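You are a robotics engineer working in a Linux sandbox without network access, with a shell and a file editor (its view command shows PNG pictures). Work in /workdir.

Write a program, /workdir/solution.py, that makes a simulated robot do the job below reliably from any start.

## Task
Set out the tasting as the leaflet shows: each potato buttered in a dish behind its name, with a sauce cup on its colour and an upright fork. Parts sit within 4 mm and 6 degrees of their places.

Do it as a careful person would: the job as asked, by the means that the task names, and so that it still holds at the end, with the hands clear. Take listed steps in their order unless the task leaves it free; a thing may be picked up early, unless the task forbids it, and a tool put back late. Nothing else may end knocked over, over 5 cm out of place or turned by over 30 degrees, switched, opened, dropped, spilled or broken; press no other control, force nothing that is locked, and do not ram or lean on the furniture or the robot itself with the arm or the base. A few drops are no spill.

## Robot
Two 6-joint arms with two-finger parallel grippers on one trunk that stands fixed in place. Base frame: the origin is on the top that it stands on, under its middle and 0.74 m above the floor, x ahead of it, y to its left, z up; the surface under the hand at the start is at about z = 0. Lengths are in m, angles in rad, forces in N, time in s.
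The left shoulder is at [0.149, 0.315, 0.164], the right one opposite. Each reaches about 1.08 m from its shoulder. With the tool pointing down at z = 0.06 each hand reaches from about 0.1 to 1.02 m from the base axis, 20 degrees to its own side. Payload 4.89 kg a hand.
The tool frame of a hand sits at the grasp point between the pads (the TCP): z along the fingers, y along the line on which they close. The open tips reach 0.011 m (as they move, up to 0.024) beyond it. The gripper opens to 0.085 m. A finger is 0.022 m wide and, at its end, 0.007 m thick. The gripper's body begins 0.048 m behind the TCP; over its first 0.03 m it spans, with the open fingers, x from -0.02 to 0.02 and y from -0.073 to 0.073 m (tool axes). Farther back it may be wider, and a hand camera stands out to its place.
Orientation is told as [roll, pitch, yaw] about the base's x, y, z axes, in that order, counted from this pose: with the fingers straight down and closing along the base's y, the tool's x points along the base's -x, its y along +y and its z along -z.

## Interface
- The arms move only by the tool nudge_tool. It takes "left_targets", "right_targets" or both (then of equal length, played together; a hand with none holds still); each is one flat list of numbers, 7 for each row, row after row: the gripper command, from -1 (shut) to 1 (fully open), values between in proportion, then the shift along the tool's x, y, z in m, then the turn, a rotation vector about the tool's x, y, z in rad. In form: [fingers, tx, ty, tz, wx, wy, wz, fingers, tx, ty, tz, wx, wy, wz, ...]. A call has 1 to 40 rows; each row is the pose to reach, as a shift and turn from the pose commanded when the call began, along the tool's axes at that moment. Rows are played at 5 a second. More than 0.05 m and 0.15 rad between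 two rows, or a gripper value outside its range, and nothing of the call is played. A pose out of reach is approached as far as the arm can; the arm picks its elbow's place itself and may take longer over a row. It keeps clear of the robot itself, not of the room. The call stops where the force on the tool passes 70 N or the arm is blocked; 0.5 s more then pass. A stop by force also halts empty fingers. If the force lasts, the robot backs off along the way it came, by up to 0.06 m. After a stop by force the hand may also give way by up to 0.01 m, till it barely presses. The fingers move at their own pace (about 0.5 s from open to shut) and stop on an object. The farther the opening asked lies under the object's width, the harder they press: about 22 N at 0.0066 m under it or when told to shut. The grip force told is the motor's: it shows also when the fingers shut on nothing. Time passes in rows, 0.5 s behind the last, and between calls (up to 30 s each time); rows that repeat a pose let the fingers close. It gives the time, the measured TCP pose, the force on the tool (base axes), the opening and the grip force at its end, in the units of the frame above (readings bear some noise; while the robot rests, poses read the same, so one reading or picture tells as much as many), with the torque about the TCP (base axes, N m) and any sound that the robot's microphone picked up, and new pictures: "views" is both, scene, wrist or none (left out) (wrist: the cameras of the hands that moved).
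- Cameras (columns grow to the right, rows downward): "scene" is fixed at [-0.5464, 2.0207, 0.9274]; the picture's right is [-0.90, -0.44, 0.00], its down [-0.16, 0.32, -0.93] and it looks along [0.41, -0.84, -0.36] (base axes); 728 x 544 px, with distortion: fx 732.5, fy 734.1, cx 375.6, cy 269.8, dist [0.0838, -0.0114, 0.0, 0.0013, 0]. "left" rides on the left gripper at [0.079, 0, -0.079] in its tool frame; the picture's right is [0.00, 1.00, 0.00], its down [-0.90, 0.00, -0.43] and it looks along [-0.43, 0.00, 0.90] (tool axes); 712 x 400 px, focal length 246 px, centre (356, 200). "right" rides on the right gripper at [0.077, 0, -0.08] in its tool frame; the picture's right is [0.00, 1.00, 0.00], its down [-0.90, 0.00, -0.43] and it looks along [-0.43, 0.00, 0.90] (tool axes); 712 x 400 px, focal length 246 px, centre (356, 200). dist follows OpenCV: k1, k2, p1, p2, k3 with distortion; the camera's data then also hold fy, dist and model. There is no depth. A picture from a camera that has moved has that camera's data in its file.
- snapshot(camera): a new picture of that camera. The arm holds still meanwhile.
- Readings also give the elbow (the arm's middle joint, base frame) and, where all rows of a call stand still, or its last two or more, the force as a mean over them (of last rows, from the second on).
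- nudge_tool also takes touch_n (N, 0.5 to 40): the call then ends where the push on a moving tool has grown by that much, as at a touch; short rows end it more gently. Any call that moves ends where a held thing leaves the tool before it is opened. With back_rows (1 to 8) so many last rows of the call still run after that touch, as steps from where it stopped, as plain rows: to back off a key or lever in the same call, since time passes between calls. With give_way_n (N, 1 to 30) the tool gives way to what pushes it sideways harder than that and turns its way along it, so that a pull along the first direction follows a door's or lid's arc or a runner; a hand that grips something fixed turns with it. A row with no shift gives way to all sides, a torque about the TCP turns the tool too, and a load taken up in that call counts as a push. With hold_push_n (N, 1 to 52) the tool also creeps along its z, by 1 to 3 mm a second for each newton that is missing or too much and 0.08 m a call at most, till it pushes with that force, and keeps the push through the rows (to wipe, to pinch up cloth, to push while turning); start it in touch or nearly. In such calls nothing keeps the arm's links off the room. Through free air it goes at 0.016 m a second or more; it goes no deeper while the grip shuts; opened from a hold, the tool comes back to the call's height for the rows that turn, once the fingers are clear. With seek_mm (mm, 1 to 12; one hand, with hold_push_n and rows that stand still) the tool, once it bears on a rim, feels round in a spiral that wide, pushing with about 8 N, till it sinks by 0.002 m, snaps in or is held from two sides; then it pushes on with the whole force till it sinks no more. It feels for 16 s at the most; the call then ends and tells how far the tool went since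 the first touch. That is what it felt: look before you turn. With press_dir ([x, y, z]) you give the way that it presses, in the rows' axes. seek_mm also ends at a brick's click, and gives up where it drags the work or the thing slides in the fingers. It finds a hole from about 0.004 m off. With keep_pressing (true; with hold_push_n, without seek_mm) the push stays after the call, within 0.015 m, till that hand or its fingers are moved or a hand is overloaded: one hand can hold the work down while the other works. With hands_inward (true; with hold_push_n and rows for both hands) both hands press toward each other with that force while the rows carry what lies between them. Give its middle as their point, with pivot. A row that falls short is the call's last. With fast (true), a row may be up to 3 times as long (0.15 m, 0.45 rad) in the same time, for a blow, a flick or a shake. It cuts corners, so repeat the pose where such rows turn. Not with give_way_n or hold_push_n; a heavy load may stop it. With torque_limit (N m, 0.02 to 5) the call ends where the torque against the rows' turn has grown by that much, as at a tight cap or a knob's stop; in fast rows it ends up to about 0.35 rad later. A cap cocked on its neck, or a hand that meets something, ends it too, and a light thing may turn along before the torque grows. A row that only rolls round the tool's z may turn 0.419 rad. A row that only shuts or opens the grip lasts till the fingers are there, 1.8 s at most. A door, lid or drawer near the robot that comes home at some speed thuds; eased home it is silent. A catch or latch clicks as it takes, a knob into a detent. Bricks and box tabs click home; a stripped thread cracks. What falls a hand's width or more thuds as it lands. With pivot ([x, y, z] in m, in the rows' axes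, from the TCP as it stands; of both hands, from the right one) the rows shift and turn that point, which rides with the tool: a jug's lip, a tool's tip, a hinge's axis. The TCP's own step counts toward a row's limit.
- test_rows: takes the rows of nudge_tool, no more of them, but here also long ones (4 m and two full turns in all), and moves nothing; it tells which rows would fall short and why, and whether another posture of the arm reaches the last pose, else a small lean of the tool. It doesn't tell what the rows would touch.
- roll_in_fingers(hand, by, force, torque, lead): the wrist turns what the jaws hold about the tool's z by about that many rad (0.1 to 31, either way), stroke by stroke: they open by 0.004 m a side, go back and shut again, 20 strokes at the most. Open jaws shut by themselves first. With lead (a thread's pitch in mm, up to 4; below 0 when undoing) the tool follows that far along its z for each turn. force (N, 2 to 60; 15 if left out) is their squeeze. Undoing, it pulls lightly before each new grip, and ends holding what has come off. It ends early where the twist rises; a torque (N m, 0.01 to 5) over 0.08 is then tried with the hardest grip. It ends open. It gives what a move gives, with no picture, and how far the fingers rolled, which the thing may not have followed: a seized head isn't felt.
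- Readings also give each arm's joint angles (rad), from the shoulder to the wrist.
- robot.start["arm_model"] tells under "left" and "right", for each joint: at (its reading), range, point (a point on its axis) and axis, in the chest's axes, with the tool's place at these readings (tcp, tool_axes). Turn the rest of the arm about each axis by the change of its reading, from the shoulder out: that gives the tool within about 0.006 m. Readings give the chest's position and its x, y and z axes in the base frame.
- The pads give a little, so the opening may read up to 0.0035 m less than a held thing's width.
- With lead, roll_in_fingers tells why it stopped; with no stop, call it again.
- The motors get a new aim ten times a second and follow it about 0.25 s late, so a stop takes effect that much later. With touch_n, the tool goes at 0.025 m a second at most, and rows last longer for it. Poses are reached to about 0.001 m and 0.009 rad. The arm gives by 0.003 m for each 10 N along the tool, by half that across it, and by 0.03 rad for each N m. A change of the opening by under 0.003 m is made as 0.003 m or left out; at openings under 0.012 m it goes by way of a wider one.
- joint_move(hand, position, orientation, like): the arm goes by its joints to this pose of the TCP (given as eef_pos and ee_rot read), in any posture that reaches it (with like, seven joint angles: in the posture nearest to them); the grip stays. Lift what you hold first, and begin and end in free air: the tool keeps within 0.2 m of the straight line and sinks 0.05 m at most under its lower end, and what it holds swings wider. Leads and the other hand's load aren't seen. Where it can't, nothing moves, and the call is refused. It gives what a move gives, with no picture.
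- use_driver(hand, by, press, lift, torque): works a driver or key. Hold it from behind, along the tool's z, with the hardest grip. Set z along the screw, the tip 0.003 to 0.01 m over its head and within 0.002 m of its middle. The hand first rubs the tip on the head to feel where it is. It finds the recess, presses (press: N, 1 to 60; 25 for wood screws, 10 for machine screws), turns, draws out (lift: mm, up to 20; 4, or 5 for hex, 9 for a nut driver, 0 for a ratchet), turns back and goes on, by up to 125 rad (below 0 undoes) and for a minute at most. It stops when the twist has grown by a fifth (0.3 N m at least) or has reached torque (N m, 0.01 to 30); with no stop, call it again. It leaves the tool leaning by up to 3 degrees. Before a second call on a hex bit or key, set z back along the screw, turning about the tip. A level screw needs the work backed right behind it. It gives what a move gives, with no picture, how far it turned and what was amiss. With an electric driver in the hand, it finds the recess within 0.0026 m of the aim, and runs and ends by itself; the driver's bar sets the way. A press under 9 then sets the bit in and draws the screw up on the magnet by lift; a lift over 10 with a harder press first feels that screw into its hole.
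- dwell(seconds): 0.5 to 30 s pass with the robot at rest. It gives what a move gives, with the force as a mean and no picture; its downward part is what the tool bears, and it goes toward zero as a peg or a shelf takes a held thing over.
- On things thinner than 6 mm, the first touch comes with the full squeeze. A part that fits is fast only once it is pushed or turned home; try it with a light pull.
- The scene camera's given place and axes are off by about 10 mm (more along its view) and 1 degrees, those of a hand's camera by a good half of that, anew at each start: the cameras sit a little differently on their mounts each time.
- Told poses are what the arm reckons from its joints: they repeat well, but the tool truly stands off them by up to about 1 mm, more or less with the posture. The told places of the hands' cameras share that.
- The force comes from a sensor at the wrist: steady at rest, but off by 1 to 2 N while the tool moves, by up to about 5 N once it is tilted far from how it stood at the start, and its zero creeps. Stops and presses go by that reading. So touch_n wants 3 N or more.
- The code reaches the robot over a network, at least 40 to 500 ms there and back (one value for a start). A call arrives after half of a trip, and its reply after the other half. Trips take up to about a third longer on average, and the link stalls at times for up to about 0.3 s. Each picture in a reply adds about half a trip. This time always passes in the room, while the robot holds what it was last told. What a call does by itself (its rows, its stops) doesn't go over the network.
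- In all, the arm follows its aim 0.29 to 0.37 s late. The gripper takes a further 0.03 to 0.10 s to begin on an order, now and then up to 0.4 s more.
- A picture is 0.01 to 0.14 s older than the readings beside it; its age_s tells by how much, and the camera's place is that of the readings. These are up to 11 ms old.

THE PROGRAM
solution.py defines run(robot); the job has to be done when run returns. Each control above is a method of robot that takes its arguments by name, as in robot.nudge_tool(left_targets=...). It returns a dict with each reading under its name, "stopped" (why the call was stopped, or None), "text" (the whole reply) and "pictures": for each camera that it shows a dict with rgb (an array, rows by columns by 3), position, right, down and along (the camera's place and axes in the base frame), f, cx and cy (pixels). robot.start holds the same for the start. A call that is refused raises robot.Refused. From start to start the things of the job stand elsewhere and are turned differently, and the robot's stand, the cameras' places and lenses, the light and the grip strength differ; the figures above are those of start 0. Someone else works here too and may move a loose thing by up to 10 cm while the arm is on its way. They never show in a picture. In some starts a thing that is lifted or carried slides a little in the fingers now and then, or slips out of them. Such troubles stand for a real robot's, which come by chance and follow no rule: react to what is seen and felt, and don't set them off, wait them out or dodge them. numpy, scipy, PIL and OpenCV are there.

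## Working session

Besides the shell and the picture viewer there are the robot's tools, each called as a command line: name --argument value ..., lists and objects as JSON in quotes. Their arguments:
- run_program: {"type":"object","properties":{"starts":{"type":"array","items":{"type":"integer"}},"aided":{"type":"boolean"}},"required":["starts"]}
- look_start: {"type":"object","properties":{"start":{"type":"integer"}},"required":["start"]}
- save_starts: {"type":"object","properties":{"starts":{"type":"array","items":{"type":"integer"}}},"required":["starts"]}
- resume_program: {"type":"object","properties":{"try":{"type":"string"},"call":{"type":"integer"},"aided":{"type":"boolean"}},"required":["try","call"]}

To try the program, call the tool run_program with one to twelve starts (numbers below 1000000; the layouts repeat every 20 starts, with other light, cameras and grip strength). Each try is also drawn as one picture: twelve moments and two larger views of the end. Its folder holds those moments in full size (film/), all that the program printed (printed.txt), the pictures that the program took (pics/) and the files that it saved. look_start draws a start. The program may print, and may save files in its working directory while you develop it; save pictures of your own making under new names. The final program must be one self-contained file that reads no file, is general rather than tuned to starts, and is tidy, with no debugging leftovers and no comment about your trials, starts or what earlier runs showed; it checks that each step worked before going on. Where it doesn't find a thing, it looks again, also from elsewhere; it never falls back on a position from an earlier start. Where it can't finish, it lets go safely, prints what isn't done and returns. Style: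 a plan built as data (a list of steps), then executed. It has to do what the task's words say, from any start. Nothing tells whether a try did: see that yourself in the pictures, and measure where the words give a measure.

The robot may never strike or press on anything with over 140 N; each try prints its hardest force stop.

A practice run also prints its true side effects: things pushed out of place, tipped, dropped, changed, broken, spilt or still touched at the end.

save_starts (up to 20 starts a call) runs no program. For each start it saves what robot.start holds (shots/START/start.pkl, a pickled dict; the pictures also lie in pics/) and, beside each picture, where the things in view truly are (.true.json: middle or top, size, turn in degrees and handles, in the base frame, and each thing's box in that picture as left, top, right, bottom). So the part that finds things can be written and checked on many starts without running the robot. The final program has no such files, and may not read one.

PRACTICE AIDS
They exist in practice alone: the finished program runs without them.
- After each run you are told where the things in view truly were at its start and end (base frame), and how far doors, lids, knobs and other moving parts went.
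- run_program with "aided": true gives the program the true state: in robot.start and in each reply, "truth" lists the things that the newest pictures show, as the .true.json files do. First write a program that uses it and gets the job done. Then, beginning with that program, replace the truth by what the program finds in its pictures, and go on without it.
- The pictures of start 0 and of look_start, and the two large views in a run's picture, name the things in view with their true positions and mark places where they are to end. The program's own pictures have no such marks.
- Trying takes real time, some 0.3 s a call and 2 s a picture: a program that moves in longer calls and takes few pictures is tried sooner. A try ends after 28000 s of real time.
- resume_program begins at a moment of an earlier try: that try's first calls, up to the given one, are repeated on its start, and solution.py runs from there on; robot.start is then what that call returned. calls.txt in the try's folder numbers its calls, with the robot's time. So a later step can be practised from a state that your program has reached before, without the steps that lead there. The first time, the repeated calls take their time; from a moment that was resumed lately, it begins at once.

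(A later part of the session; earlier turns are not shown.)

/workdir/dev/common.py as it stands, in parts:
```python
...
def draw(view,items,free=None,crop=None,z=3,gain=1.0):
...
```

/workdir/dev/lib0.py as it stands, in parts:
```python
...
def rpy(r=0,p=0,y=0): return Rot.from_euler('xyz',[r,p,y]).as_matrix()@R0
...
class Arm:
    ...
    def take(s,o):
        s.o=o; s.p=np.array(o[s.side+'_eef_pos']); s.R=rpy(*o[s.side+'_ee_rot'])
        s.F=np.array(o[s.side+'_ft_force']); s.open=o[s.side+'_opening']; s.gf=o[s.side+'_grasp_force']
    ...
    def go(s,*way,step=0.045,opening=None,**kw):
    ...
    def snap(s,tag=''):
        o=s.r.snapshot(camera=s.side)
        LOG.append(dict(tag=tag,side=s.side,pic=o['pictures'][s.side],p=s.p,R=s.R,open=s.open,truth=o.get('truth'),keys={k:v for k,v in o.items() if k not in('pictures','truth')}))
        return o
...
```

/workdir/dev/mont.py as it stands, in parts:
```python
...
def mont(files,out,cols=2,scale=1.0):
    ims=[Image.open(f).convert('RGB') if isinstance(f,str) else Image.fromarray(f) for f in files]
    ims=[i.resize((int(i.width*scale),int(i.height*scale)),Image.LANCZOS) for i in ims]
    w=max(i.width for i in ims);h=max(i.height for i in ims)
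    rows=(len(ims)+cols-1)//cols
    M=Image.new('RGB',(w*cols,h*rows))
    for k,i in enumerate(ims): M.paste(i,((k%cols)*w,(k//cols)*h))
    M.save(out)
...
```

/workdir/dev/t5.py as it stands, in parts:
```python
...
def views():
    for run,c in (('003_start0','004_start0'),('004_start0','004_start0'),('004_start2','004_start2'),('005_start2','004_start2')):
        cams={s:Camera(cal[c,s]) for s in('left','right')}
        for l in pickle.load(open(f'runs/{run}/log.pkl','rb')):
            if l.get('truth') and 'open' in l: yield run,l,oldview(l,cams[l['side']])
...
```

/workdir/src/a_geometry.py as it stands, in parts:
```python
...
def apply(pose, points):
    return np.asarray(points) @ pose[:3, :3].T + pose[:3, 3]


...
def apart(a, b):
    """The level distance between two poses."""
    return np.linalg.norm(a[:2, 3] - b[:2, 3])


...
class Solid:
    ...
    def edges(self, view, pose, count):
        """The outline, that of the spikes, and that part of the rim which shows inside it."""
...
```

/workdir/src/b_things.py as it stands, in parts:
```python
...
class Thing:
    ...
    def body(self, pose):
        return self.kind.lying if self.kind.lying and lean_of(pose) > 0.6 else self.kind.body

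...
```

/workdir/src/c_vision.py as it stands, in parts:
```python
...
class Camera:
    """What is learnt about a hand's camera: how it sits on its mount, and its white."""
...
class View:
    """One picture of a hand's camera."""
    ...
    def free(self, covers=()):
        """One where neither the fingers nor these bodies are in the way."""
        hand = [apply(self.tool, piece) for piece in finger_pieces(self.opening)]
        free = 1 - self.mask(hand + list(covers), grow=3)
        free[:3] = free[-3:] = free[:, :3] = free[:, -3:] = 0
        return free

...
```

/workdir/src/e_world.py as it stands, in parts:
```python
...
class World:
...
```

```bash
cd /workdir; cat dev/common.py dev/mont.py dev/lib0.py dev/e8.py dev/grips.py
```

```text
import pickle,glob,time,sys
import numpy as np
from mont import mont
np.set_printoptions(precision=2,suppress=True,linewidth=170)
for f in sorted(glob.glob('/workdir/src/[a-z]_*.py')): exec(compile(open(f).read(),f,'exec'))
def oldview(l,cam):
    T=np.eye(4);T[:3,:3]=l['R'];T[:3,3]=l['p']; return View(l['pic'],cam,T,l['open'])
def draw(view,items,free=None,crop=None,z=3,gain=1.0):
    im=np.clip(view.rgb*255*gain,0,255).astype(np.uint8)
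    if free is not None:
        e=cv2.Canny((free*255).astype(np.uint8),10,20)>0; im[e]=(0,80,255)
    im=cv2.resize(im,None,fx=z,fy=z,interpolation=cv2.INTER_CUBIC)
    for pts,col in items:
        for u,v in (view.project(pts)+.5)*z-.5: cv2.circle(im,(int(round(u)),int(round(v))),1 if z>1 else 0,col,-1)
    if crop is not None:
        c=(view.project(np.array(crop[0]))*z).astype(int); r=int(crop[1]*z)
        im=cv2.getRectSubPix(im,(2*r,2*r),(float(c[0]),float(c[1])))
    return im
def mountvec(c): return np.r_[c.mount[:3,3],turn_of(c.mount)]*1000
KIND={'oval dish':('dish','white'),'butter cube':('butter','yellow'),'tasting fork':('fork','brown')}
for c in ('russet','red','gold','purple'): KIND[f'baked {c} potato']=('potato',c)
for c in ('orange','white','green','pink'): KIND[f'{c} sauce cup']=('cup',c)
def tpose(t):
    k=KIND.get(t['name'],('board',))[0]
    return upright(*t['centre'][:2],t['foot_top_z'][0],np.radians(t['yaw']+(0 if k=='potato' else 90)))
import sys
from PIL import Image
def mont(files,out,cols=2,scale=1.0):
    ims=[Image.open(f).convert('RGB') if isinstance(f,str) else Image.fromarray(f) for f in files]
    ims=[i.resize((int(i.width*scale),int(i.height*scale)),Image.LANCZOS) for i in ims]
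    w=max(i.width for i in ims);h=max(i.height for i in ims)
    rows=(len(ims)+cols-1)//cols
    M=Image.new('RGB',(w*cols,h*rows))
    for k,i in enumerate(ims): M.paste(i,((k%cols)*w,(k//cols)*h))
    M.save(out)
if __name__=='__main__':
    mont(sys.argv[4:],sys.argv[1],int(sys.argv[2]),float(sys.argv[3]))
import numpy as np, pickle, time, os
from scipy.spatial.transform import Rotation as Rot
R0=np.diag([-1.,1.,-1.])
def rpy(r=0,p=0,y=0): return Rot.from_euler('xyz',[r,p,y]).as_matrix()@R0
LOG=[]
class Arm:
    def __init__(s,robot,side):
        s.r=robot; s.side=side; s.grip=1.0; s.take(robot.start); s.cp=s.p.copy(); s.cR=s.R.copy()
    def take(s,o):
        s.o=o; s.p=np.array(o[s.side+'_eef_pos']); s.R=rpy(*o[s.side+'_ee_rot'])
        s.F=np.array(o[s.side+'_ft_force']); s.open=o[s.side+'_opening']; s.gf=o[s.side+'_grasp_force']
    def rows(s,way,step=0.045,turn=0.14):
        rows=[]; p,R=s.cp,s.cR
        for q,Q in way:
            q=np.array(q,float); Q=R if Q is None else Q
            w=Rot.from_matrix(R.T@Q).as_rotvec()
            n=max(1,int(np.ceil(max(np.linalg.norm(q-p)/step,np.linalg.norm(w)/turn))))
            for k in range(1,n+1): rows.append((p+(q-p)*k/n,R@Rot.from_rotvec(w*k/n).as_matrix()))
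            p,R=q,Q
        return rows
    def flat(s,rows):
        return [float(v) for p,R in rows for v in [s.grip,*(s.cR.T@(p-s.cp)),*Rot.from_matrix(s.cR.T@R).as_rotvec()]]
    def go(s,*way,step=0.045,opening=None,**kw):
        if opening is not None: s.grip=float(np.clip(opening/0.085*2-1,-1,1))
        rows=s.rows(way,step)
        while rows:
            part,rows=rows[:40],rows[40:]
            o=s.r.nudge_tool(**{s.side+'_targets':s.flat(part)},**kw); s.take(o)
            s.cp,s.cR=part[-1]
            e=s.p-s.cp; er=Rot.from_matrix(s.R@s.cR.T).as_rotvec()
            print(s.side,'t',o['clock'],'to',np.round(s.cp,4),'err',np.round(e*1000,1),np.round(er,3),'F',s.F,'op',s.open,s.gf,o['stopped'])
            if o['stopped'] or np.linalg.norm(e)>0.005:
                print(o['text']); s.cp,s.cR=s.p.copy(),s.R.copy(); return False
        return True
    def test(s,*way):
        o=s.r.test_rows(**{s.side+'_targets':s.flat([(np.array(p,float),R) for p,R in way])})
        return o
    def snap(s,tag=''):
        o=s.r.snapshot(camera=s.side)
        LOG.append(dict(tag=tag,side=s.side,pic=o['pictures'][s.side],p=s.p,R=s.R,open=s.open,truth=o.get('truth'),keys={k:v for k,v in o.items() if k not in('pictures','truth')}))
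        return o
def dump(): pickle.dump(LOG,open('log.pkl','wb'))

import builtins
_f=open('out.txt','w')
def print(*a): pass
def say(*a,**k): builtins.print(*a,file=_f,flush=True,**k)
def tip(o): return 0.011+np.sqrt(0.057**2-(o/2-0.0055)**2)-0.0434
W=dict(russet=43.0,red=43.7,gold=42.8,purple=42.9)
# stages: (opening over the width, dy, dz, dyaw)
def proto(name,s):
    if name=='oneside': return [(5,-.5*s,0,0),(1.2,-.5*s,0,0),(1.2,1.1*s,0,0),(-1.85,1.1*s,0,0)]
    if name=='short': return [(5,0,0,0),(1.2,0,0,0),(-1.85,0,0,0)]
    if name=='askew': return [(6,0,0,-3*s),(6,0,0,3*s),(1.2,0,0,3*s),(-1.85,0,0,3*s)]
    if name=='wedge': return [(5,0,0,0),(5,0,12,0),(-1.85,0,12,0),(-1.85,0,0,0)]
    if name=='two': return [(5,0,0,0),(-.3,0,0,0),(-3.35,0,0,0)]
NAMES=['oneside','short','askew','wedge']; LOW=12; N=12
def run(robot):
    L=Arm(robot,'left'); R=Arm(robot,'right')
    def pose(t,z,w,tilt,d,dy=0,dz=0,dyaw=0):
        yaw=(t['yaw']+45)%90-45
        Q=rpy(0,tilt,np.radians(yaw+dyaw)); return np.array([*t['centre'][:2],z+dz/1e3])-Q[:,2]*(tip(w)-d)+Q[:,1]*dy/1e3,Q
    L.go(([0.42,0.42,0.3],rpy(0,0.3,0))); T=L.snap()['truth']
    R.go(([0.42,-0.35,0.3],rpy(0,0.3,0))); T2=R.snap()['truth']
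    c=[t for t in T if 'orange' in t['name']][0]; pots=[t for t in T2 if 'baked' in t['name']]
    for name,p in zip(NAMES,pots):
        specs=((L,(c,0.034,.041,.4,.01),41.1),(R,(p,0.004+LOW/1e3,.043,0,0),W[p['name'].split()[1]]))
        for A,a,w in specs:
            q,Q=pose(*a); A.go(([*A.cp[:2],max(A.cp[2],q[2]+.06)],None),(q+[0,0,.06],Q),opening=.057); A.go((q,Q),step=0.02)
        out=[[],[]]
        for k in range(N):
            for o,dy,dz,dyaw in proto(name,(-1)**k):
                kw={}
                for A,a,w in specs:
                    A.grip=(w+(5 if A is L and name=='wedge' else o))/85*2-1; rows=A.rows([pose(*a,dy,dz,dyaw)],step=.002)
                    kw[A.side+'_targets']=A.flat(rows); A.cp,A.cR=rows[-1]
                r=robot.nudge_tool(**kw); L.take(r); R.take(r)
                if r['stopped']:
                    for A in(L,R): A.cp,A.cR=A.p.copy(),A.R.copy()
            for i,A in enumerate((L,R)): out[i].append(f'{A.open*1000:.1f}/{A.gf}{"!" if r["stopped"] and A.side in r["stopped"] else ""}'+(f'({A.F[2]})' if name=='wedge' and i else ''))
        say(name,'cup',*out[0]); say(name,p['name'],*out[1])
        for A in(L,R): A.go((A.cp,None),opening=.057)
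    for A in(L,R): A.go((A.cp+[0,0,.1],None))
import re,sys
for f in sys.argv[1:]:
    print(f); cur=[];title=''
    def flush():
        global cur
        if len(cur)>1: print('  ',title[15:].replace('the ','')[:24].ljust(24),' '.join(cur))
        cur=[]
    for l in open(f+'/out.txt'):
        m=re.search(r' n1 .*ask (\S+) op (\S+) F\[.*?\] ?(.*)',l)
        if m: cur.append(f"{m[1]}>{m[2]}{'!' if m[3].strip() else ''}")
        else: flush()
        if l.startswith('=='): title=l.strip()
```

```bash
cd /workdir; cat >> dev/common.py <<'E'
def load(run):
    """views of a run with the world as it was"""
    V=pickle.load(open(f'/workdir/runs/{run}/views.pkl','rb')); return V
import json,os
def getview(run,V,n):
    d=V[n]; rgb=cv2.imread(f'/workdir/runs/{run}/v{n:03d}.png')[...,::-1]
    cams=V[min(n+1,len(V)-1)]['cams'] if n>20 else V[-1]['cams']
    cam=Camera(*cams[d['side']]); T=d['told']
    f=d.get('f') or [json.load(open(p)) for p in sorted(glob.glob(f'/workdir/runs/{run}/pics/*{d["side"]}.json'))[:1]][0]
    pic=dict(rgb=rgb,f=f['f'],cx=f['cx'],cy=f['cy'],right=T[:3,0],down=T[:3,1],along=T[:3,2],position=T[:3,3])
    v=View(pic,cam,d['tool'],d['opening']); v.n=n; return v
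def getworld(V,n):
    d=V[n]; w=World(SEATS); w.board=w.fixtures[BOARD]=d['board']
    if d['rack'] is not None: w.fixtures[RACK]=d['rack']
    if d['leaflet'] is not None: w.fixtures[LEAFLET]=d['leaflet']
    for t,(p,l,s) in zip(w.things,d['things']): t.pose,t.lost,t.seat=p,l,None if s is None else SEATS[s]
    return w
E
ls runs/009_start5/pics | head -5; cat runs/009_start5/pics/$(ls runs/009_start5/pics | grep right.json | head -1)
cd dev; cat > t1.py <<'E'
from common import *
ims=[]
for run,ns in (('009_start5',(88,89,93)),):
    V=load(run)
    for n in ns:
        v=getview(run,V,n); w=getworld(V,n)
        fk=[t for t in w.things if t.kind is FORK and not t.lost]
        t=min(fk,key=lambda t:apart(t.pose,v.tool))
        ims.append(draw(v,[],None,(t.middle,90),z=3,gain=1.3))
        ims.append(draw(v,[(apply(t.pose,t.kind.body.edges(v,t.pose,80)[0]),(0,255,0))],v.free(),(t.middle,90),z=3,gain=1.3))
mont(ims[::2]+ims[1::2],'/tmp/a.png',3)
E
python t1.py; awk '/== setting out the fork at PURPLE/,0' ../runs/009_start10/out.txt | cut -c1-170 | head -100 | grep -v "^  view"
```

```text
000_left.json
000_left.png
000_right.json
000_right.png
000_scene.json
{"position": [0.5589, -0.4629, 0.3904], "right": [0.0004, 1.0, 0.0004], "down": [0.902, -0.0005, 0.4315], "along": [0.4315, 0.0002, -0.902], "f": 246.0, "cx": 356.0, "cy": 200.0, "age_s": 0.017}== setting out the fork at PURPLE
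   #1293 t2530.8 l n21 [358.2 680.3 279.9] [-0.005, -0.002, -0.002] ask 85.0 op 85.1/0.0 F[-0.2, 0.6, 0.1] 
  grasp right cost 0.04 tilt 0.75 side 90 spin 0 open 0.0280 0.1s
   #1295 t2536.3 r n19 [ 208.2 -225.6  146.5] [-0.002, 0.752, 1.436] ask 28.0 op 27.7/0.0 F[-2.4, 2.6, -3.2] 
  track the brown fork ok [0.6, 0.57] moved [-0.8  2.   0. ]  | err [0.5 2.1 0. ] 0.2 tilt 0
   #1297 t2543.7 r n30 [ 208.1 -224.2   56.3] [-0.002, 0.752, 1.436] ask 28.0 op 27.7/0.1 F[-2.3, 2.8, -3.2] 
  track the brown fork ok [0.55, 0.56] moved [-0.6 -1.4  0. ]  | err [-0.1  0.8  0. ] 0.2 tilt 0
   #1299 t2545.6 r n2 [ 206.2 -224.9   56.5] [0.004, 0.744, 1.431] ask 28.0 op 27.7/0.0 F[-2.6, 3.0, -3.3] 
   #1300 t2546.9 r n1 [ 206.5 -225.9   56. ] [0.004, 0.744, 1.431] ask 4.0 op 11.9/30.4 F[-2.7, 3.2, -3.4] 
   #1301 t2552.0 r n21 [429.6 -98.8  82.7] [0.002, 0.752, 1.565] ask 4.0 op 11.9/31.9 F[-2.6, 2.8, -3.3] 
  hold unmoved 0.22 [0.33, 0.41, 0.38] slid [0. 0. 0.] [ 0.  0. -0.] | err [ 0.5 -0.7  0.2] -4.4 tilt 2
  boardfit n 0 0.00 [0. 0.]
   #1303 t2553.7 r n2 [ 429.4 -101.4   77.6] [0.002, 0.752, 1.565] ask 4.0 op 11.9/31.7 F[-2.5, 2.9, -3.6] 
   #1304 t2559.0 r n22 [ 430.2 -100.1   57. ] [0.002, 0.752, 1.565] ask 4.0 op 11.9/31.8 F[-2.6, 3.3, -3.0] 
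   #1305 t2560.3 r n1 [ 430.2 -100.2   57.1] [-0.009, 0.749, 1.558] ask 18.0 op 17.5/0.1 F[-2.7, 3.1, -3.0] 
   #1306 t2562.6 r n7 [ 431.  -100.5  147. ] [-0.009, 0.749, 1.558] ask 18.0 op 17.5/0.1 F[-2.2, 2.8, -3.4] 
  track the brown fork LOST [0.39, 0.4] moved [0. 0. 0.] SEAT 0.0mm 0.0deg | err [-0.1 -0.6  0. ] -4.5 tilt 0
!! setting out the fork at PURPLE: the brown fork is not seen in its place
   #1308 t2567.7 r n18 [ 422.2 -178.7  188.5] [0.0, -0.04, 0.0] ask 85.0 op 85.1/0.0 F[-0.1, 0.9, -1.7] 
   #1310 t2570.3 r n6 [ 473.2 -108.5  183.9] [0.0, 0.244, 0.0] ask 85.0 op 85.1/0.1 F[-0.5, 0.5, -1.9] 
   #1312 t2572.8 r n6 [422.4 -37.9 189.4] [0.001, -0.051, -0.002] ask 85.0 op 85.1/0.0 F[0.1, 1.0, -1.8] 
  track the white dish ok [0.81, 0.82, 0.82, 0.82] moved [ 0.2 -0.7  0. ] SEAT 1.0mm 0.3deg | err [ 0.3  0.  -0.8] 0.2 tilt 0
  track the white dish ok [0.86, 0.86, 0.86, 0.86] moved [0.2 0.1 0. ] SEAT 0.6mm 0.5deg | err [ -1.6 -83.3  -0.8] 1.0 tilt 0
  track the white dish ok [0.93, 0.93, 0.93, 0.93] moved [ 0.3 -0.   0. ] SEAT 1.7mm 0.0deg | err [ 0.2 -0.2 -0.8] 0.4 tilt 0
  track the white dish ok [0.93, 0.93, 0.93, 0.93] moved [ 0.2 -0.   0. ] SEAT 1.6mm 0.3deg | err [ 0.3  0.7 -0.8] 0.2 tilt 0
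  cand the brown fork 28.4s 0.57@43,-11 0.50@38,-16 0.47@38,-16 0.45@27,-15 0.43@45,-16 0.42@43,-16 0.40@55,-9 0.39@54,-8 0.38@62,-15 0.36@39,-14
  found the brown fork [ 430.  -108.3    8.2] yaw 2.9 lean 0.2 | err [ 0.1 -0.1  0.2] -1.1 tilt 0
== setting out the fork at GOLD
  grasp right cost 0.04 tilt 0.75 side 90 spin 0 open 0.0280 0.1s
   #1315 t2607.3 r n17 [ 200.9 -269.6  146.8] [0.005, 0.752, 1.437] ask 28.0 op 28.4/0.1 F[-3.1, 3.0, -3.1] 
  track the brown fork ok [0.58, 0.58] moved [ 0.3 -0.   0. ]  | err [0.1 0.7 0. ] 0.2 tilt 0
   #1317 t2614.8 r n30 [ 201.1 -269.4   56.9] [0.005, 0.752, 1.437] ask 28.0 op 28.4/0.1 F[-2.6, 2.9, -2.7] 
  track the brown fork ok [0.53, 0.53] moved [0.1 0.7 0. ]  | err [0.2 1.4 0. ] 0.2 tilt 0
   #1319 t2616.7 r n2 [ 201.1 -269.4   57. ] [-0.007, 0.747, 1.43] ask 28.0 op 28.4/0.0 F[-2.6, 2.8, -2.8] 
   #1320 t2618.6 r n1 [ 201.1 -269.2   57. ] [-0.005, 0.751, 1.438] ask 4.0 op 11.9/44.0 F[-3.0, 2.7, 1.1] 
   #1321 t2624.8 r n26 [431.5 -17.6  83.3] [-0.005, 0.745, 1.553] ask 4.0 op 11.9/40.1 F[-2.2, 3.4, -3.4] 
  hold unmoved 0.25 [0.36, 0.36, 0.36] slid [0. 0. 0.] [0. 0. 0.] | err [1.4 0.5 0.8] 0.2 tilt 0
  boardfit n 0 0.00 [0. 0.]
   #1323 t2626.5 r n2 [431.3 -16.5  77.1] [0.005, 0.749, 1.569] ask 4.0 op 11.9/40.1 F[-2.3, 2.6, -3.4] 
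   #1324 t2631.8 r n22 [430.9 -16.6  58.3] [-0.005, 0.747, 1.555] ask 4.0 op 11.9/40.1 F[0.6, 3.1, -2.2] 
   #1325 t2633.1 r n1 [430.  -16.9  57.1] [0.006, 0.75, 1.562] ask 18.0 op 18.2/0.1 F[-2.3, 2.8, -3.1] 
   #1326 t2635.3 r n7 [429.6 -16.3 147.2] [0.006, 0.75, 1.562] ask 18.0 op 18.2/0.1 F[-2.4, 2.5, -3.6] 
  track the brown fork ok [0.55, 0.55] moved [-0.1 -0.7  0. ] SEAT 0.7mm 0.0deg | err [ 0.6 -0.3  0. ] 0.5 tilt 0
== setting out the fork at RED
  grasp right cost 0.04 tilt 0.75 side 90 spin 0 open 0.0280 0.1s
   #1329 t2640.0 r n13 [ 194.6 -313.1  145.8] [-0.01, 0.752, 1.428] ask 28.0 op 28.1/0.0 F[-2.2, 2.8, -3.5] 
  track the brown fork ok [0.55, 0.59] moved [1.  1.8 0. ]  | err [0.5 2.  0. ] 0.2 tilt 0
   #1331 t2647.3 r n29 [ 195.5 -311.2   56.2] [0.007, 0.752, 1.44] ask 28.0 op 28.1/0.0 F[-2.5, 2.3, -3.2] 
  track the brown fork ok [0.52, 0.52] moved [-0.6 -1.1  0. ]  | err [-0.1  0.9  0. ] 0.2 tilt 0
   #1333 t2649.1 r n2 [ 195.  -312.5   56.5] [-0.004, 0.747, 1.433] ask 28.0 op 28.1/0.1 F[-2.1, 2.8, -3.2] 
   #1334 t2650.4 r n1 [ 195.  -312.5   56.4] [-0.004, 0.747, 1.433] ask 4.0 op 11.9/26.7 F[-2.1, 3.1, -3.0] 
   #1335 t2657.4 r n30 [431.2  67.9  82.8] [-0.005, 0.75, 1.557] ask 4.0 op 11.9/26.4 F[-2.3, 3.0, -2.9] 
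  hold unmoved 0.42 [0.43, 0.46, 0.46] slid [-0.  0.  0.] [0. 0. 0.] | err [1.1 1.  0.3] 0.4 tilt 0
  boardfit n 0 0.00 [0. 0.]
   #1337 t2659.2 r n2 [431.6  67.1  77.6] [0.007, 0.754, 1.564] ask 4.0 op 11.9/27.2 F[-2.3, 2.8, -2.8] 
   #1338 t2664.4 r n22 [431.7  68.1  57.4] [-0.002, 0.75, 1.569] ask 4.0 op 11.9/26.3 F[-2.5, 2.3, -3.3] 
   #1339 t2665.7 r n1 [431.7  68.1  57.4] [-0.002, 0.75, 1.569] ask 18.0 op 18.5/0.1 F[-2.7, 2.1, -3.1] 
   #1340 t2668.0 r n7 [431.3  67.2 146.9] [-0.002, 0.75, 1.569] ask 18.0 op 18.5/0.0 F[-2.3, 2.5, -3.8] 
  track the brown fork ok [0.52, 0.52] moved [0.1 0.4 0. ] SEAT 0.4mm 0.0deg | err [0.6 0.8 0. ] -0.5 tilt 0
== setting out the fork at RUSSET
  grasp right cost 0.04 tilt 0.75 side 90 spin 0 open 0.0280 0.1s
   #1343 t2673.3 r n16 [ 187.1 -356.   145. ] [0.0, 0.747, 1.431] ask 28.0 op 28.4/0.0 F[-2.2, 2.9, -3.6] 
  track the brown fork ok [0.66, 0.66] moved [-0.1  2.3  0. ]  | err [-241.7 -254.5    0. ] -11.8 tilt 0
   #1345 t2680.6 r n29 [ 189.6 -354.6   56.3] [0.0, 0.747, 1.431] ask 28.0 op 28.4/0.1 F[-2.2, 2.4, -3.3] 
  track the brown fork ok [0.61, 0.61] moved [-0.1 -1.3  0. ]  | err [-241.8 -255.8    0. ] -11.8 tilt 0
   #1347 t2682.5 r n2 [ 189.7 -355.5   56.4] [0.0, 0.747, 1.44] ask 28.0 op 28.4/0.1 F[-2.4, 2.6, -3.4] 
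   #1348 t2683.8 r n1 [ 189.7 -355.5   56.4] [0.0, 0.747, 1.44] ask 4.0 op 11.9/32.1 F[-2.6, 2.6, -3.5] 
   #1349 t2692.0 r n36 [432.7 150.8  79.4] [0.004, 0.756, 1.566] ask 4.0 op 11.9/33.2 F[-2.7, 2.6, -3.3] 
  hold unmoved 0.34 [0.49, 0.52, 0.41] slid [-0.1 -0.2 -4.4] [1.4 0.2 0.1] | err [ 1.6 82.6 18.6] -0.3 tilt 0
  boardfit n 0 0.00 [0. 0.]
   #1351 t2693.7 r n2 [431.7 152.7  81.5] [-0.007, 0.773, 1.552] ask 4.0 op 11.9/32.8 F[-2.1, 2.5, -3.9] 
   #1352 t2699.0 r n22 [432.6 153.6  61.4] [-0.007, 0.771, 1.552] ask 4.0 op 11.9/32.6 F[-2.6, 2.7, -3.4] 
   #1353 t2700.3 r n1 [432.6 153.6  61.4] [-0.007, 0.772, 1.56] ask 18.0 op 17.5/0.0 F[-2.5, 2.3, -3.4] 
   #1354 t2702.5 r n7 [432.6 153.3 151.5] [-0.007, 0.772, 1.56] ask 18.0 op 17.5/0.0 F[-2.3, 2.6, -3.6] 
  track the brown fork ok [0.57, 0.57] moved [0.3 0.9 0. ] SEAT 0.9mm 0.0deg | err [ 1.5 85.2  0. ] -0.5 tilt 0
== checking the finished board
   #1356 t2707.2 r n16 [372.5 -50.9 178. ] [-0.004, 0.358, -0.007] ask 85.0 op 85.1/0.1 F[-0.3, 1.1, -1.4] 
   #1358 t2709.8 r n6 [417.9  17.9 153.8] [0.002, 0.656, 0.0] ask 85.0 op 85.1/0.1 F[-1.0, 1.1, -1.8] 
   #1360 t2712.3 r n6 [373.8  88.9 178.5] [-0.002, 0.354, 0.0] ask 85.0 op 85.1/0.0 F[0.1, 0.9, -1.8] 
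```

View /tmp/a.png

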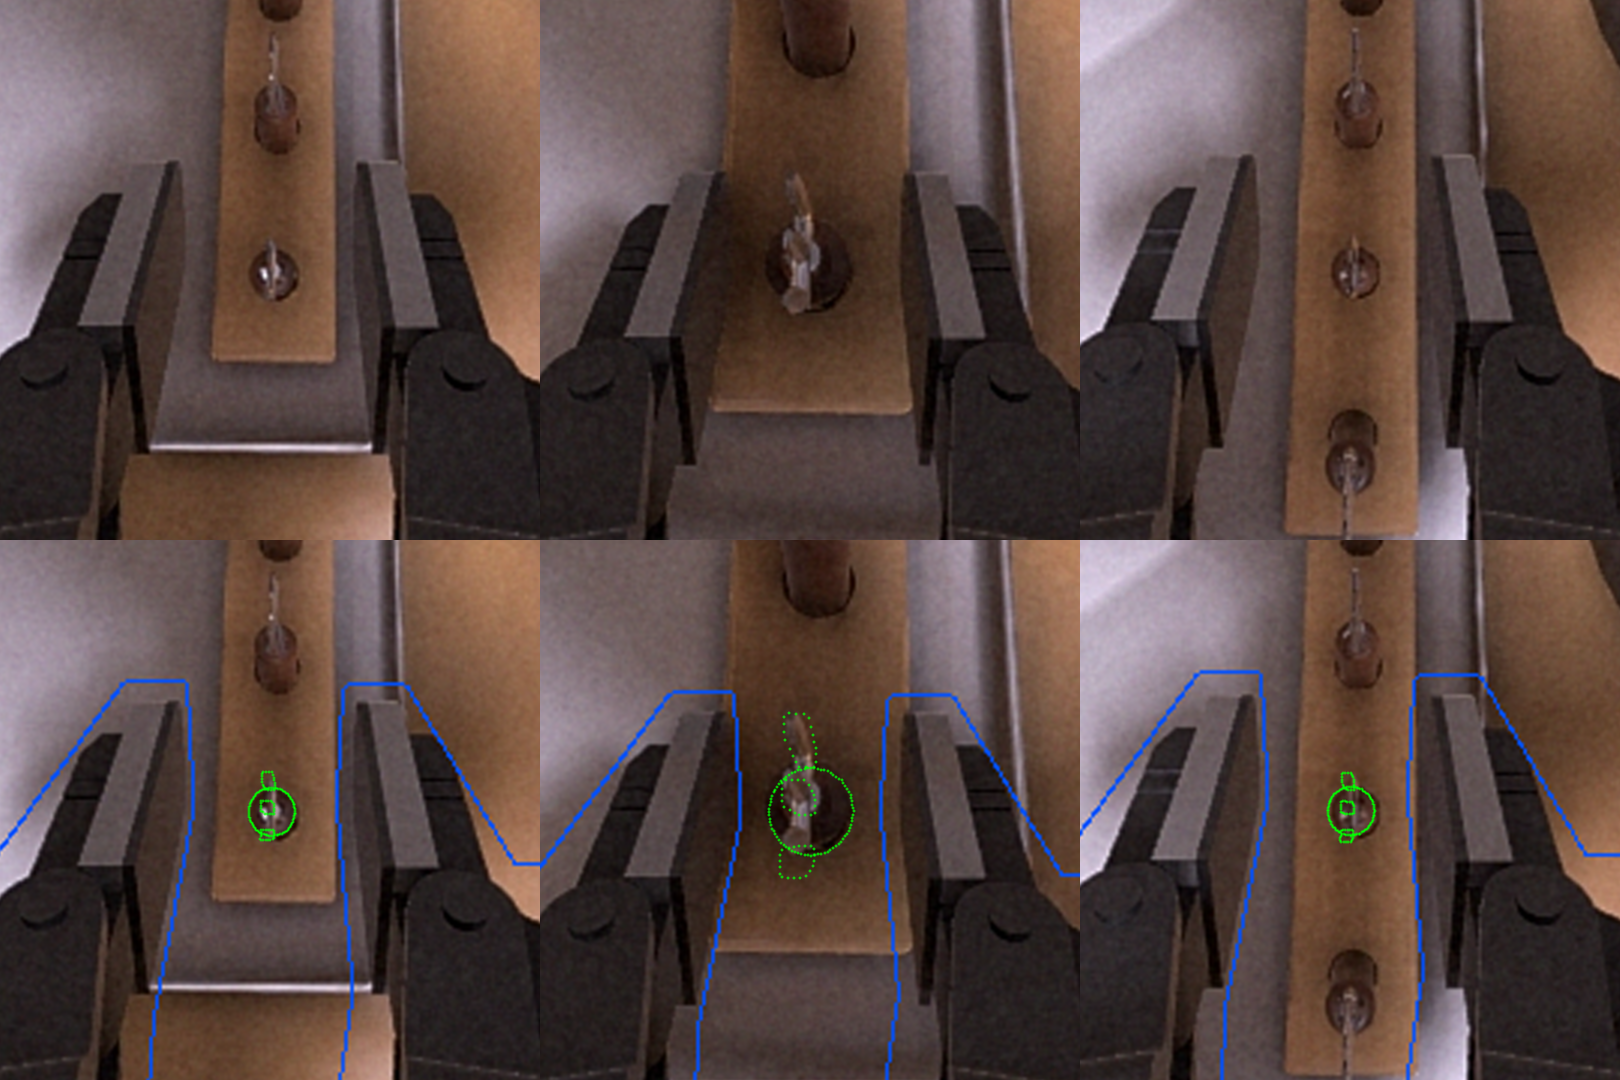

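```bash
cd /workdir; sed -n 1,60p dev/e7.py | tail -42; cut -c1-420 runs/010_start10/out.txt | head -30; cut -c1-300 runs/011_start10/out.txt; python dev/grips.py runs/009_start5 | cut -c1-200 | grep potato
```

```text
import builtins
_f=open('out.txt','w')
def print(*a): pass
def say(*a,**k): builtins.print(*a,file=_f,flush=True,**k)
def tip(o): return 0.011+np.sqrt(0.057**2-(o/2-0.0055)**2)-0.0434
def run(robot):
    L=Arm(robot,'left'); R=Arm(robot,'right')
    def both(sl,sr):
        a={}
        for A,ss in((L,sl),(R,sr)):
            a[A.side+'_targets']=[v for s in ss for v in (s/85*2-1,0,0,0,0,0,0)]; A.grip=ss[-1]/85*2-1
        o=robot.nudge_tool(**a); L.take(o); R.take(o)
        return [f'{A.open*1000:.1f}/{A.gf}{"!" if o["stopped"] and A.side in o["stopped"] else ""}' for A in(L,R)]
    def pose(t,z,w,tilt,d):
        yaw=(t['yaw']+45)%90-45
        Q=rpy(0,tilt,np.radians(yaw)); return np.array([*t['centre'][:2],z])-Q[:,2]*(tip(w)-d),Q
    L.go(([0.42,0.42,0.3],rpy(0,0.3,0))); T=L.snap()['truth']
    R.go(([0.42,-0.35,0.3],rpy(0,0.3,0))); T2=R.snap()['truth']
    cups=[t for t in T if 'cup' in t['name']]; pots=[t for t in T2 if 'baked' in t['name']]
    for c,p in zip(cups,pots):
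        for A,(q,Q),w in((L,pose(c,0.034,.041,.55,.01),.055),(R,pose(p,0.024,.043,.15,.004),.058)):
            A.go(([*A.cp[:2],max(A.cp[2],q[2]+.06)],None),(q+[0,0,.06],Q),opening=w); A.go((q,Q),step=0.02)
        out=[[],[]]; peak=[0,0]; dead=[0,0]
        for k in range(11):
            sl,sr=40.6-.4*k,43.2-.4*k
            for i,s in enumerate((sl,sr)): out[i].append(f'[{s:.1f}]')
            for j in range(3):
                both([max(sl+4,43)],[max(sr+4,45)]); r=both([sl],[sr])
                for i,A in enumerate((L,R)):
                    if dead[i]<2: out[i].append(r[i])
                    peak[i]=max(peak[i],A.gf); dead[i]+=peak[i]>1.5 and A.gf<.35
            if min(dead)>=2: break
        say(c['name'],*out[0]); say(p['name'],*out[1])
        both([55],[58])
    for A in(L,R): A.go((A.cp+[0,0,.1],None))
orange sauce cup [40.6] 40.9/1.2 40.9/0.8 41.3/0.2 [40.2] 40.9/1.5 40.9/1.3 40.9/0.8 [39.8] 40.9/1.6 40.9/1.1 40.9/2.0 [39.4] 40.9/3.3 40.3/7.4 40.9/3.2 [39.0] 40.9/3.3 40.9/4.1 40.3/3.9 [38.6] 38.9/34.6 40.3/11.0! 40.3/4.4 [38.2] 39.9/8.7! 40.3/6.3 39.9/8.7 [37.8] 40.3/7.0 39.9/8.8 39.9/9.3 [37.4] 39.9/10.3 39.9/9.7 39.9/11.9 [37.0] 39.9/11.9 39.9/11.6 39.9/11.8 [36.6] 39.9/13.5 39.9/12.2 39.9/13.4
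baked russet potato [43.2] 43.2/0.0 43.2/0.0 43.2/0.0 [42.8] 43.2/0.2 43.6/0.0 43.6/0.1 [42.4] 42.9/1.1 43.2/1.0 43.2/0.1 [42.0] 41.6/5.7 42.9/1.4 42.9/1.0 [41.6] 41.6/5.5 41.6/6.0 41.3/5.9 [41.2] 41.9/2.8 41.6/5.3 41.6/5.2 [40.8] 41.3/0.2! 41.3/0.0 [40.4] [40.0] [39.6] [39.2]
white sauce cup [40.6] 40.9/1.1 40.9/0.7 41.3/0.4 [40.2] 40.9/1.8 40.9/1.4 40.9/0.0 [39.8] 40.9/1.7 40.9/1.1 40.9/2.8 [39.4] 40.9/2.9 40.3/7.2! 40.9/3.5 [39.0] 40.9/3.5 40.9/4.0 40.3/3.8 [38.6] 39.6/2.2! 39.6/0.7 39.6/2.1 [38.2] 39.3/2.9 38.9/8.1 39.3/3.3 [37.8] 39.3/3.3 39.3/3.9 39.3/3.9 [37.4] 39.3/3.8 39.3/3.7 39.3/4.0 [37.0] 38.9/8.2 39.3/5.1 38.9/7.9 [36.6] 38.3/6.5 38.0/3.6! 38.0/3.9
baked red potato [43.2] 43.6/1.0 43.6/0.5 43.9/0.7 [42.8] 43.2/1.9 43.6/1.0 43.6/0.2 [42.4] 42.2/4.9 42.2/4.9 42.2/5.4 [42.0] 42.9/3.2 41.9/0.0! [41.6] [41.2] [40.8] [40.4] [40.0] [39.6] [39.2]
green sauce cup [40.6] 40.9/1.4 41.3/1.0 41.3/0.4 [40.2] 40.9/1.7 40.9/0.9 41.3/0.8 [39.8] 40.9/2.3 40.9/1.1 40.9/2.4 [39.4] 40.9/3.3 40.3/7.4 40.9/2.9 [39.0] 40.9/3.8 40.9/4.0 40.9/4.7 [38.6] 40.3/11.1! 39.9/9.7! 40.3/5.2 [38.2] 40.3/8.6 40.3/5.8 40.3/8.7 [37.8] 39.9/9.3 39.9/9.7 40.3/9.9 [37.4] 39.9/10.1 39.9/11.8 39.9/10.5 [37.0] 39.9/12.5 39.9/11.5 39.9/12.0 [36.6] 39.9/13.6 39.9/12.6 39.9/14.2
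baked gold potato [43.2] 43.6/0.0 43.6/0.2 43.6/0.0 [42.8] 43.6/0.1 43.6/0.0 43.6/0.1 [42.4] 42.9/1.1 42.9/0.0 43.2/0.4 [42.0] 42.2/1.4 42.9/0.9 42.9/0.6 [41.6] 41.3/6.1 41.6/5.8 41.6/5.1 [41.2] 41.9/2.7 41.3/0.0! 41.3/0.1 [40.8] [40.4] [40.0] [39.6] [39.2]
oneside cup 40.3/8.1 40.9/3.5 40.9/3.7 40.3/7.7 40.9/2.7 40.9/3.6 40.9/2.4! 40.9/2.9! 40.9/3.5 40.3/7.2 40.9/3.1 40.9/3.1
oneside baked russet potato 41.9/6.0 41.9/6.5 41.9/6.0 41.9/6.4 41.9/6.8 41.9/5.2 41.9/6.2 37.3/9.5! 41.3/0.1 41.3/0.0 41.3/0.8 41.3/0.2
short cup 40.9/3.9! 40.9/3.9 40.3/7.5 40.9/3.6 40.3/4.1 40.3/7.3 40.9/2.9 40.3/3.6 40.9/4.0! 40.3/3.7 40.3/7.9 40.9/2.3
short baked red potato 42.2/0.0 42.2/0.0 42.2/0.0 42.2/0.1 42.2/0.1 42.2/0.0 42.2/0.1 42.2/0.2 42.2/0.0 42.2/0.0 42.2/0.0 42.2/0.0
askew cup 40.3/3.7 40.3/6.7 40.9/3.1 40.3/4.2 40.3/7.7 40.9/3.7! 40.3/7.4 40.9/3.3 40.3/6.9 40.9/2.8 40.3/7.5 40.9/3.3
askew baked gold potato 41.3/5.7 41.9/6.2 41.3/5.5 41.9/5.3 41.3/5.0 41.3/0.0! 41.3/0.0 41.6/0.8 41.6/0.0 41.6/0.0 41.6/0.2 41.6/0.6
   potato at RUSSET         47.4>47.2/0.0 43.4>43.2/1.1 40.3>42.0/5.3
   potato at RED            47.4>47.6/0.1 43.4>43.9/0.6 40.3>42.4/6.8
   potato at GOLD           47.4>47.6/0.1 43.4>43.6/0.1 46.9>46.8/0.0 42.9>42.8/0.1 46.4>46.8/0.0 42.4>42.8/0.2 45.9>45.6/0.1 41.9>42.4/1.7 38.8>40.8/8.3
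   potato at PURPLE         47.4>47.2/0.1 43.4>43.6/0.1 46.9>47.6/0.0 42.9>43.6/0.1 46.4>46.4/0.0 42.4>43.2/1.1 39.3>41.6/7.5
```

```bash
cd /workdir; python dev/grips.py runs/009_start10 | grep potato | awk '{k=$3; c[k]++; if(c[k]<=2) print}' | cut -c1-330; python dev/grips.py runs/009_start10 | grep -v potato | cut -c1-200 | head -20; python dev/grips.py runs/008_start1 runs/008_start3 runs/008_start4 | head -5 | cut -c1-200; for r in 005_start2 006_start2 007_start2 008_start1; do echo $r; ls runs/$r; done
```

```text
   potato at RUSSET         47.4>47.2/0.1 43.4>43.2/0.8 40.3>39.9/0.1! 49.4>50.2/0.1
   potato at RUSSET         47.4>47.9/0.1 43.4>43.9/0.0 46.9>46.9/0.0 42.9>42.9/0.0 46.4>46.9/0.0 42.4>42.9/0.0 45.9>45.9/0.1 41.9>41.9/0.2 45.4>45.9/0.0 41.4>41.9/0.1 44.9>44.9/0.1 40.9>40.9/0.1 49.4>50.2/0.0
   potato at RED            47.4>47.9/0.1 43.4>43.9/0.0 46.9>47.2/0.0 42.9>43.6/1.0 39.8>40.3/0.1! 49.4>49.2/0.0
   potato at RED            47.4>47.2/0.0 43.4>43.2/0.0 46.9>47.2/0.1 42.9>43.2/0.0 46.4>46.5/0.0 42.4>42.2/0.0 45.9>46.5/0.2 41.9>42.2/0.0 45.4>45.2/0.0 41.4>41.3/0.1 44.9>45.2/0.1 40.9>41.3/0.1 49.4>49.2/0.0
   potato at GOLD           47.4>47.2/0.1 43.4>43.2/0.0 46.9>47.2/0.1 42.9>43.2/0.1 46.4>46.5/0.1 42.4>42.2/0.8 39.3>41.9/0.1! 49.4>50.2/0.0
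   potato at GOLD           47.4>47.9/0.1 43.4>43.9/0.1 46.9>47.2/0.0 42.9>43.2/0.2 46.4>45.9/0.1 42.4>41.9/0.1 45.9>45.9/0.0 41.9>41.9/0.0 45.4>45.2/0.0 41.4>41.3/0.1 44.9>45.2/0.1 40.9>41.3/0.1 49.4>49.2/0.1
   potato at PURPLE         47.4>47.2/0.0 43.4>43.2/0.3 46.9>47.2/0.0 42.9>43.2/0.1 46.4>45.9/0.0 42.4>42.9/1.2 39.3>41.3/0.1! 49.4>49.2/0.0
   potato at PURPLE         47.4>47.2/0.1 43.4>43.2/0.0 46.9>47.2/0.1 42.9>43.2/0.0 46.4>46.5/0.1 42.4>42.2/0.0 45.9>46.5/0.2 41.9>42.2/0.0 45.4>45.2/0.1 41.4>41.3/0.0 44.9>45.2/0.0 40.9>41.3/0.0 49.4>49.2/0.0
runs/009_start10
   butter cube at RUSSET    20.8>20.5/0.0 16.8>16.8/0.9 13.7>15.5/11.6
   butter cube at RED       20.8>20.8/0.0 16.8>16.8/0.9 13.7>14.9/7.7
   butter cube at GOLD      20.8>21.1/0.1 16.8>17.2/0.1 20.3>20.5/0.1 16.3>16.8/1.3 13.2>14.9/7.0
   butter cube at PURPLE    20.8>20.8/0.0 16.8>16.8/0.9 13.7>15.5/9.4
   sauce cup at PURPLE      44.3>44.6/0.0 40.3>40.9/1.0 37.2>39.6/9.4
   sauce cup at GOLD        44.3>44.6/0.0 40.3>40.9/0.1 43.8>43.6/0.0 39.8>40.3/1.5 36.7>39.6/11.2
   sauce cup at RED         44.3>44.6/0.0 40.3>40.9/0.8 37.2>39.6/11.7
   sauce cup at RUSSET      44.3>44.6/0.1 40.3>40.9/0.6 37.2>39.9/9.7
runs/008_start1
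runs/008_start3
runs/008_start4
005_start2
calls.txt
film
film.png
log.pkl
out.txt
pics
printed.txt
solution.py
006_start2
calls.txt
film
film.png
out.txt
pics
printed.txt
solution.py
007_start2
calls.txt
film
film.png
out.txt
pics
printed.txt
solution.py
008_start1
calls.txt
film
film.png
out.txt
pics
printed.txt
solution.py
```

```bash
cd /workdir; cat > dev/e9.py <<'E'

import builtins
_f=open('out.txt','w')
def print(*a): pass
def say(*a,**k): builtins.print(*a,file=_f,flush=True,**k)
def tip(o): return 0.011+np.sqrt(0.057**2-(o/2-0.0055)**2)-0.0434
W=dict(russet=43.0,red=43.7,gold=42.8,purple=42.9)
PROT=[('wedge',2.0),('wedge',2.7),('light',0.8),('roll',0)]; LOW=13.5; N=10
def run(robot):
    R=Arm(robot,'right')
    def pose(t,dz=0):
        Q=rpy(0,0,np.radians((t['yaw']+45)%90-45)); return np.array([*t['centre'][:2],.004+(LOW+dz)/1e3+tip(.042)]),Q
    def rd(): return f'{R.open*1000:.1f}/{R.gf}{"!" if R.o["stopped"] else ""}'
    pots={}
    R.go((R.cp,None),opening=0); say('strength',R.gf)
    for y in(-.3,-.42):
        R.go(([0.38,y,0.16],rpy(0,0.3,0)),opening=.085); pots.update({t['name']:t for t in R.snap()['truth'] if 'baked' in t['name']})
    for (name,u),p in zip(PROT,pots.values()):
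        w=W[p['name'].split()[1]]/1e3; u/=1e3; out=[]
        R.go(([*R.cp[:2],.12],None),pose(p,70),pose(p,20),opening=.057)
        for k in range(N):
            if name=='wedge':
                R.go(pose(p,20),opening=w+.006); R.go(pose(p,20),opening=w-u); f0=R.F[2]
                R.go(pose(p),step=.002); s=rd()+f'({R.F[2]-f0:.1f})'
            elif name=='light':
                R.go(pose(p),opening=w+.005,step=.01); R.go(pose(p),opening=w-u); s=rd()
            else:
                R.go(pose(p),opening=w+.005,step=.01)
                try: o=robot.roll_in_fingers(hand='right',by=-0.1,force=3,lead=-1.0)
                except Exception as e: say(e); break
                R.take(o); R.cp,R.cR=R.p.copy(),R.R.copy(); s=rd(); 
                if k==0: say(o['text'][:400])
                out.append(s)
                R.go((R.cp,None),opening=w+.008)
                p=[t for t in R.snap()['truth'] if t['name']==p['name']][0]
                if k==3: break
                continue
            R.go((R.cp+[0,0,.02],None),step=.01); s+='^'+rd(); out.append(s)
            R.go(pose(p,.5),step=.005)
            R.go((R.cp,None),opening=w+.006)
            if '!' in s.split('^')[0]: break
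            if k%3==0: p=[t for t in R.snap()['truth'] if t['name']==p['name']][0]
        say(name,u,p['name'],*out)
    R.go((R.cp+[0,0,.1],None))
E
cat dev/lib0.py dev/e9.py > solution.py
```

```text
(no output)
```

run_program --starts '[10,31,32]' --aided true

```text
start 10: the program ran to its end; ended at 288 s after 191 calls; force stops 1, the hardest at 70 N; side effects: tb potato0 broken; tb potato2 broken; picture: runs/012_start10/film.png
truly, at the start (base frame, m): tasting board middle [0.334, 0.018, 0.012], turned -90.0 degrees; oval dish middle [0.271, 0.326, 0.013], turned -94.0 degrees; baked russet potato middle [0.415, -0.269, 0.021], turned -4.0 degrees; butter cube middle [0.245, -0.41, 0.013], turned -95.0 degrees; orange sauce cup middle [0.321, 0.492, 0.021], turned -96.0 degrees; tasting fork middle [0.206, -0.234, 0.055], turned -98.0 degrees; oval dish middle [0.28, 0.416, 0.013], turned -99.0 degrees; baked red potato middle [0.304, -0.254, 0.021], turned -11.0 degrees; butter cube middle [0.301, -0.418, 0.013], turned -102.0 degrees; white sauce cup middle [0.464, 0.477, 0.021], turned -96.0 degrees; tasting fork middle [0.2, -0.278, 0.055], turned -98.0 degrees; oval dish middle [0.406, 0.312, 0.013], turned -97.0 degrees; baked gold potato middle [0.404, -0.35, 0.021], turned -6.0 degrees; butter cube middle [0.356, -0.425, 0.013], turned -97.0 degrees; green sauce cup middle [0.249, 0.5, 0.021], turned -96.0 degrees; tasting fork middle [0.194, -0.321, 0.055], turned -98.0 degrees
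truly, at the end (base frame, m): tasting board middle [0.334, 0.018, 0.012], turned -90.0 degrees; oval dish middle [0.271, 0.326, 0.013], turned -94.0 degrees; baked russet potato middle [0.416, -0.26, 0.021], turned -6.0 degrees; butter cube middle [0.246, -0.411, 0.013], turned -95.0 degrees; orange sauce cup middle [0.321, 0.492, 0.021], turned -96.0 degrees; tasting fork middle [0.206, -0.235, 0.055], turned -98.0 degrees; oval dish middle [0.28, 0.416, 0.013], turned -99.0 degrees; baked red potato middle [0.304, -0.255, 0.021], turned -8.0 degrees; butter cube middle [0.301, -0.418, 0.013], turned -102.0 degrees; white sauce cup middle [0.464, 0.477, 0.021], turned -96.0 degrees; tasting fork middle [0.2, -0.278, 0.055], turned -98.0 degrees; oval dish middle [0.406, 0.312, 0.013], turned -97.0 degrees; baked gold potato middle [0.407, -0.318, 0.019], turned -15.0 degrees; butter cube middle [0.356, -0.426, 0.013], turned -97.0 degrees; green sauce cup middle [0.249, 0.5, 0.021], turned -96.0 degrees; tasting fork middle [0.194, -0.322, 0.055], turned -98.0 degrees

start 31: the program ran to its end; ended at 221 s after 153 calls; force stops 0; side effects: none; picture: runs/012_start31/film.png
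truly, at the start (base frame, m): tasting board middle [0.322, 0.018, 0.012], turned -87.0 degrees; oval dish middle [0.256, 0.309, 0.013], turned -89.0 degrees; baked russet potato middle [0.42, -0.256, 0.021], turned 3.0 degrees; butter cube middle [0.268, -0.416, 0.013], turned -88.0 degrees; orange sauce cup middle [0.292, 0.478, 0.021], turned -91.0 degrees; tasting fork middle [0.208, -0.246, 0.055], turned -91.0 degrees; oval dish middle [0.258, 0.399, 0.013], turned -94.0 degrees; baked red potato middle [0.308, -0.254, 0.021], turned -4.0 degrees; butter cube middle [0.324, -0.417, 0.013], turned -95.0 degrees; white sauce cup middle [0.436, 0.475, 0.021], turned -91.0 degrees; tasting fork middle [0.207, -0.29, 0.055], turned -91.0 degrees; oval dish middle [0.392, 0.306, 0.013], turned -92.0 degrees; baked gold potato middle [0.419, -0.338, 0.021], turned 1.0 degrees; butter cube middle [0.38, -0.418, 0.013], turned -90.0 degrees; green sauce cup middle [0.22, 0.48, 0.021], turned -91.0 degrees; tasting fork middle [0.206, -0.334, 0.055], turned -91.0 degrees
truly, at the end (base frame, m): tasting board middle [0.322, 0.018, 0.012], turned -87.0 degrees; oval dish middle [0.256, 0.309, 0.013], turned -89.0 degrees; baked russet potato middle [0.417, -0.256, 0.021], turned 8.0 degrees; butter cube middle [0.268, -0.416, 0.013], turned -88.0 degrees; orange sauce cup middle [0.292, 0.478, 0.021], turned -91.0 degrees; tasting fork middle [0.208, -0.246, 0.055], turned -91.0 degrees; oval dish middle [0.258, 0.399, 0.013], turned -94.0 degrees; baked red potato middle [0.304, -0.254, 0.021], turned 3.0 degrees; butter cube middle [0.324, -0.417, 0.013], turned -95.0 degrees; white sauce cup middle [0.436, 0.475, 0.021], turned -91.0 degrees; tasting fork middle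 [0.207, -0.29, 0.055], turned -91.0 degrees; oval dish middle [0.392, 0.306, 0.013], turned -92.0 degrees; baked gold potato middle [0.417, -0.338, 0.021], turned -1.0 degrees; butter cube middle [0.38, -0.418, 0.013], turned -90.0 degrees; green sauce cup middle [0.22, 0.48, 0.021], turned -91.0 degrees; tasting fork middle [0.206, -0.334, 0.055], turned -91.0 degrees

start 32: the program ran to its end; ended at 261 s after 191 calls; force stops 0; side effects: tb potato0 broken; picture: runs/012_start32/film.png
truly, at the start (base frame, m): tasting board middle [0.32, 0.029, 0.012], turned -91.0 degrees; oval dish middle [0.263, 0.282, 0.013], turned -88.0 degrees; baked russet potato middle [0.413, -0.284, 0.021], turned 3.0 degrees; butter cube middle [0.261, -0.444, 0.013], turned -88.0 degrees; orange sauce cup middle [0.295, 0.452, 0.021], turned -90.0 degrees; tasting fork middle [0.201, -0.274, 0.055], turned -91.0 degrees; oval dish middle [0.263, 0.372, 0.013], turned -93.0 degrees; baked red potato middle [0.301, -0.282, 0.021], turned -4.0 degrees; butter cube middle [0.317, -0.445, 0.013], turned -95.0 degrees; white sauce cup middle [0.439, 0.452, 0.021], turned -90.0 degrees; tasting fork middle [0.2, -0.318, 0.055], turned -91.0 degrees; oval dish middle [0.399, 0.282, 0.013], turned -91.0 degrees; baked gold potato middle [0.412, -0.366, 0.021], turned 1.0 degrees; butter cube middle [0.373, -0.446, 0.013], turned -90.0 degrees; green sauce cup middle [0.223, 0.452, 0.021], turned -90.0 degrees; tasting fork middle [0.199, -0.362, 0.055], turned -91.0 degrees
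truly, at the end (base frame, m): tasting board middle [0.32, 0.029, 0.012], turned -91.0 degrees; oval dish middle [0.263, 0.282, 0.013], turned -88.0 degrees; baked russet potato middle [0.376, -0.262, 0.019], turned 1.0 degrees; butter cube middle [0.261, -0.445, 0.013], turned -88.0 degrees; orange sauce cup middle [0.295, 0.452, 0.021], turned -90.0 degrees; tasting fork middle [0.201, -0.274, 0.055], turned -91.0 degrees; oval dish middle [0.263, 0.372, 0.013], turned -93.0 degrees; baked red potato middle [0.294, -0.279, 0.021], turned 3.0 degrees; butter cube middle [0.317, -0.446, 0.013], turned -95.0 degrees; white sauce cup middle [0.439, 0.452, 0.021], turned -90.0 degrees; tasting fork middle [0.2, -0.318, 0.055], turned -91.0 degrees; oval dish middle [0.399, 0.282, 0.013], turned -91.0 degrees; baked gold potato middle [0.41, -0.368, 0.021], turned -2.0 degrees; butter cube middle [0.373, -0.446, 0.013], turned -90.0 degrees; green sauce cup middle [0.223, 0.452, 0.021], turned -90.0 degrees; tasting fork middle [0.2, -0.362, 0.055], turned -91.0 degrees
```

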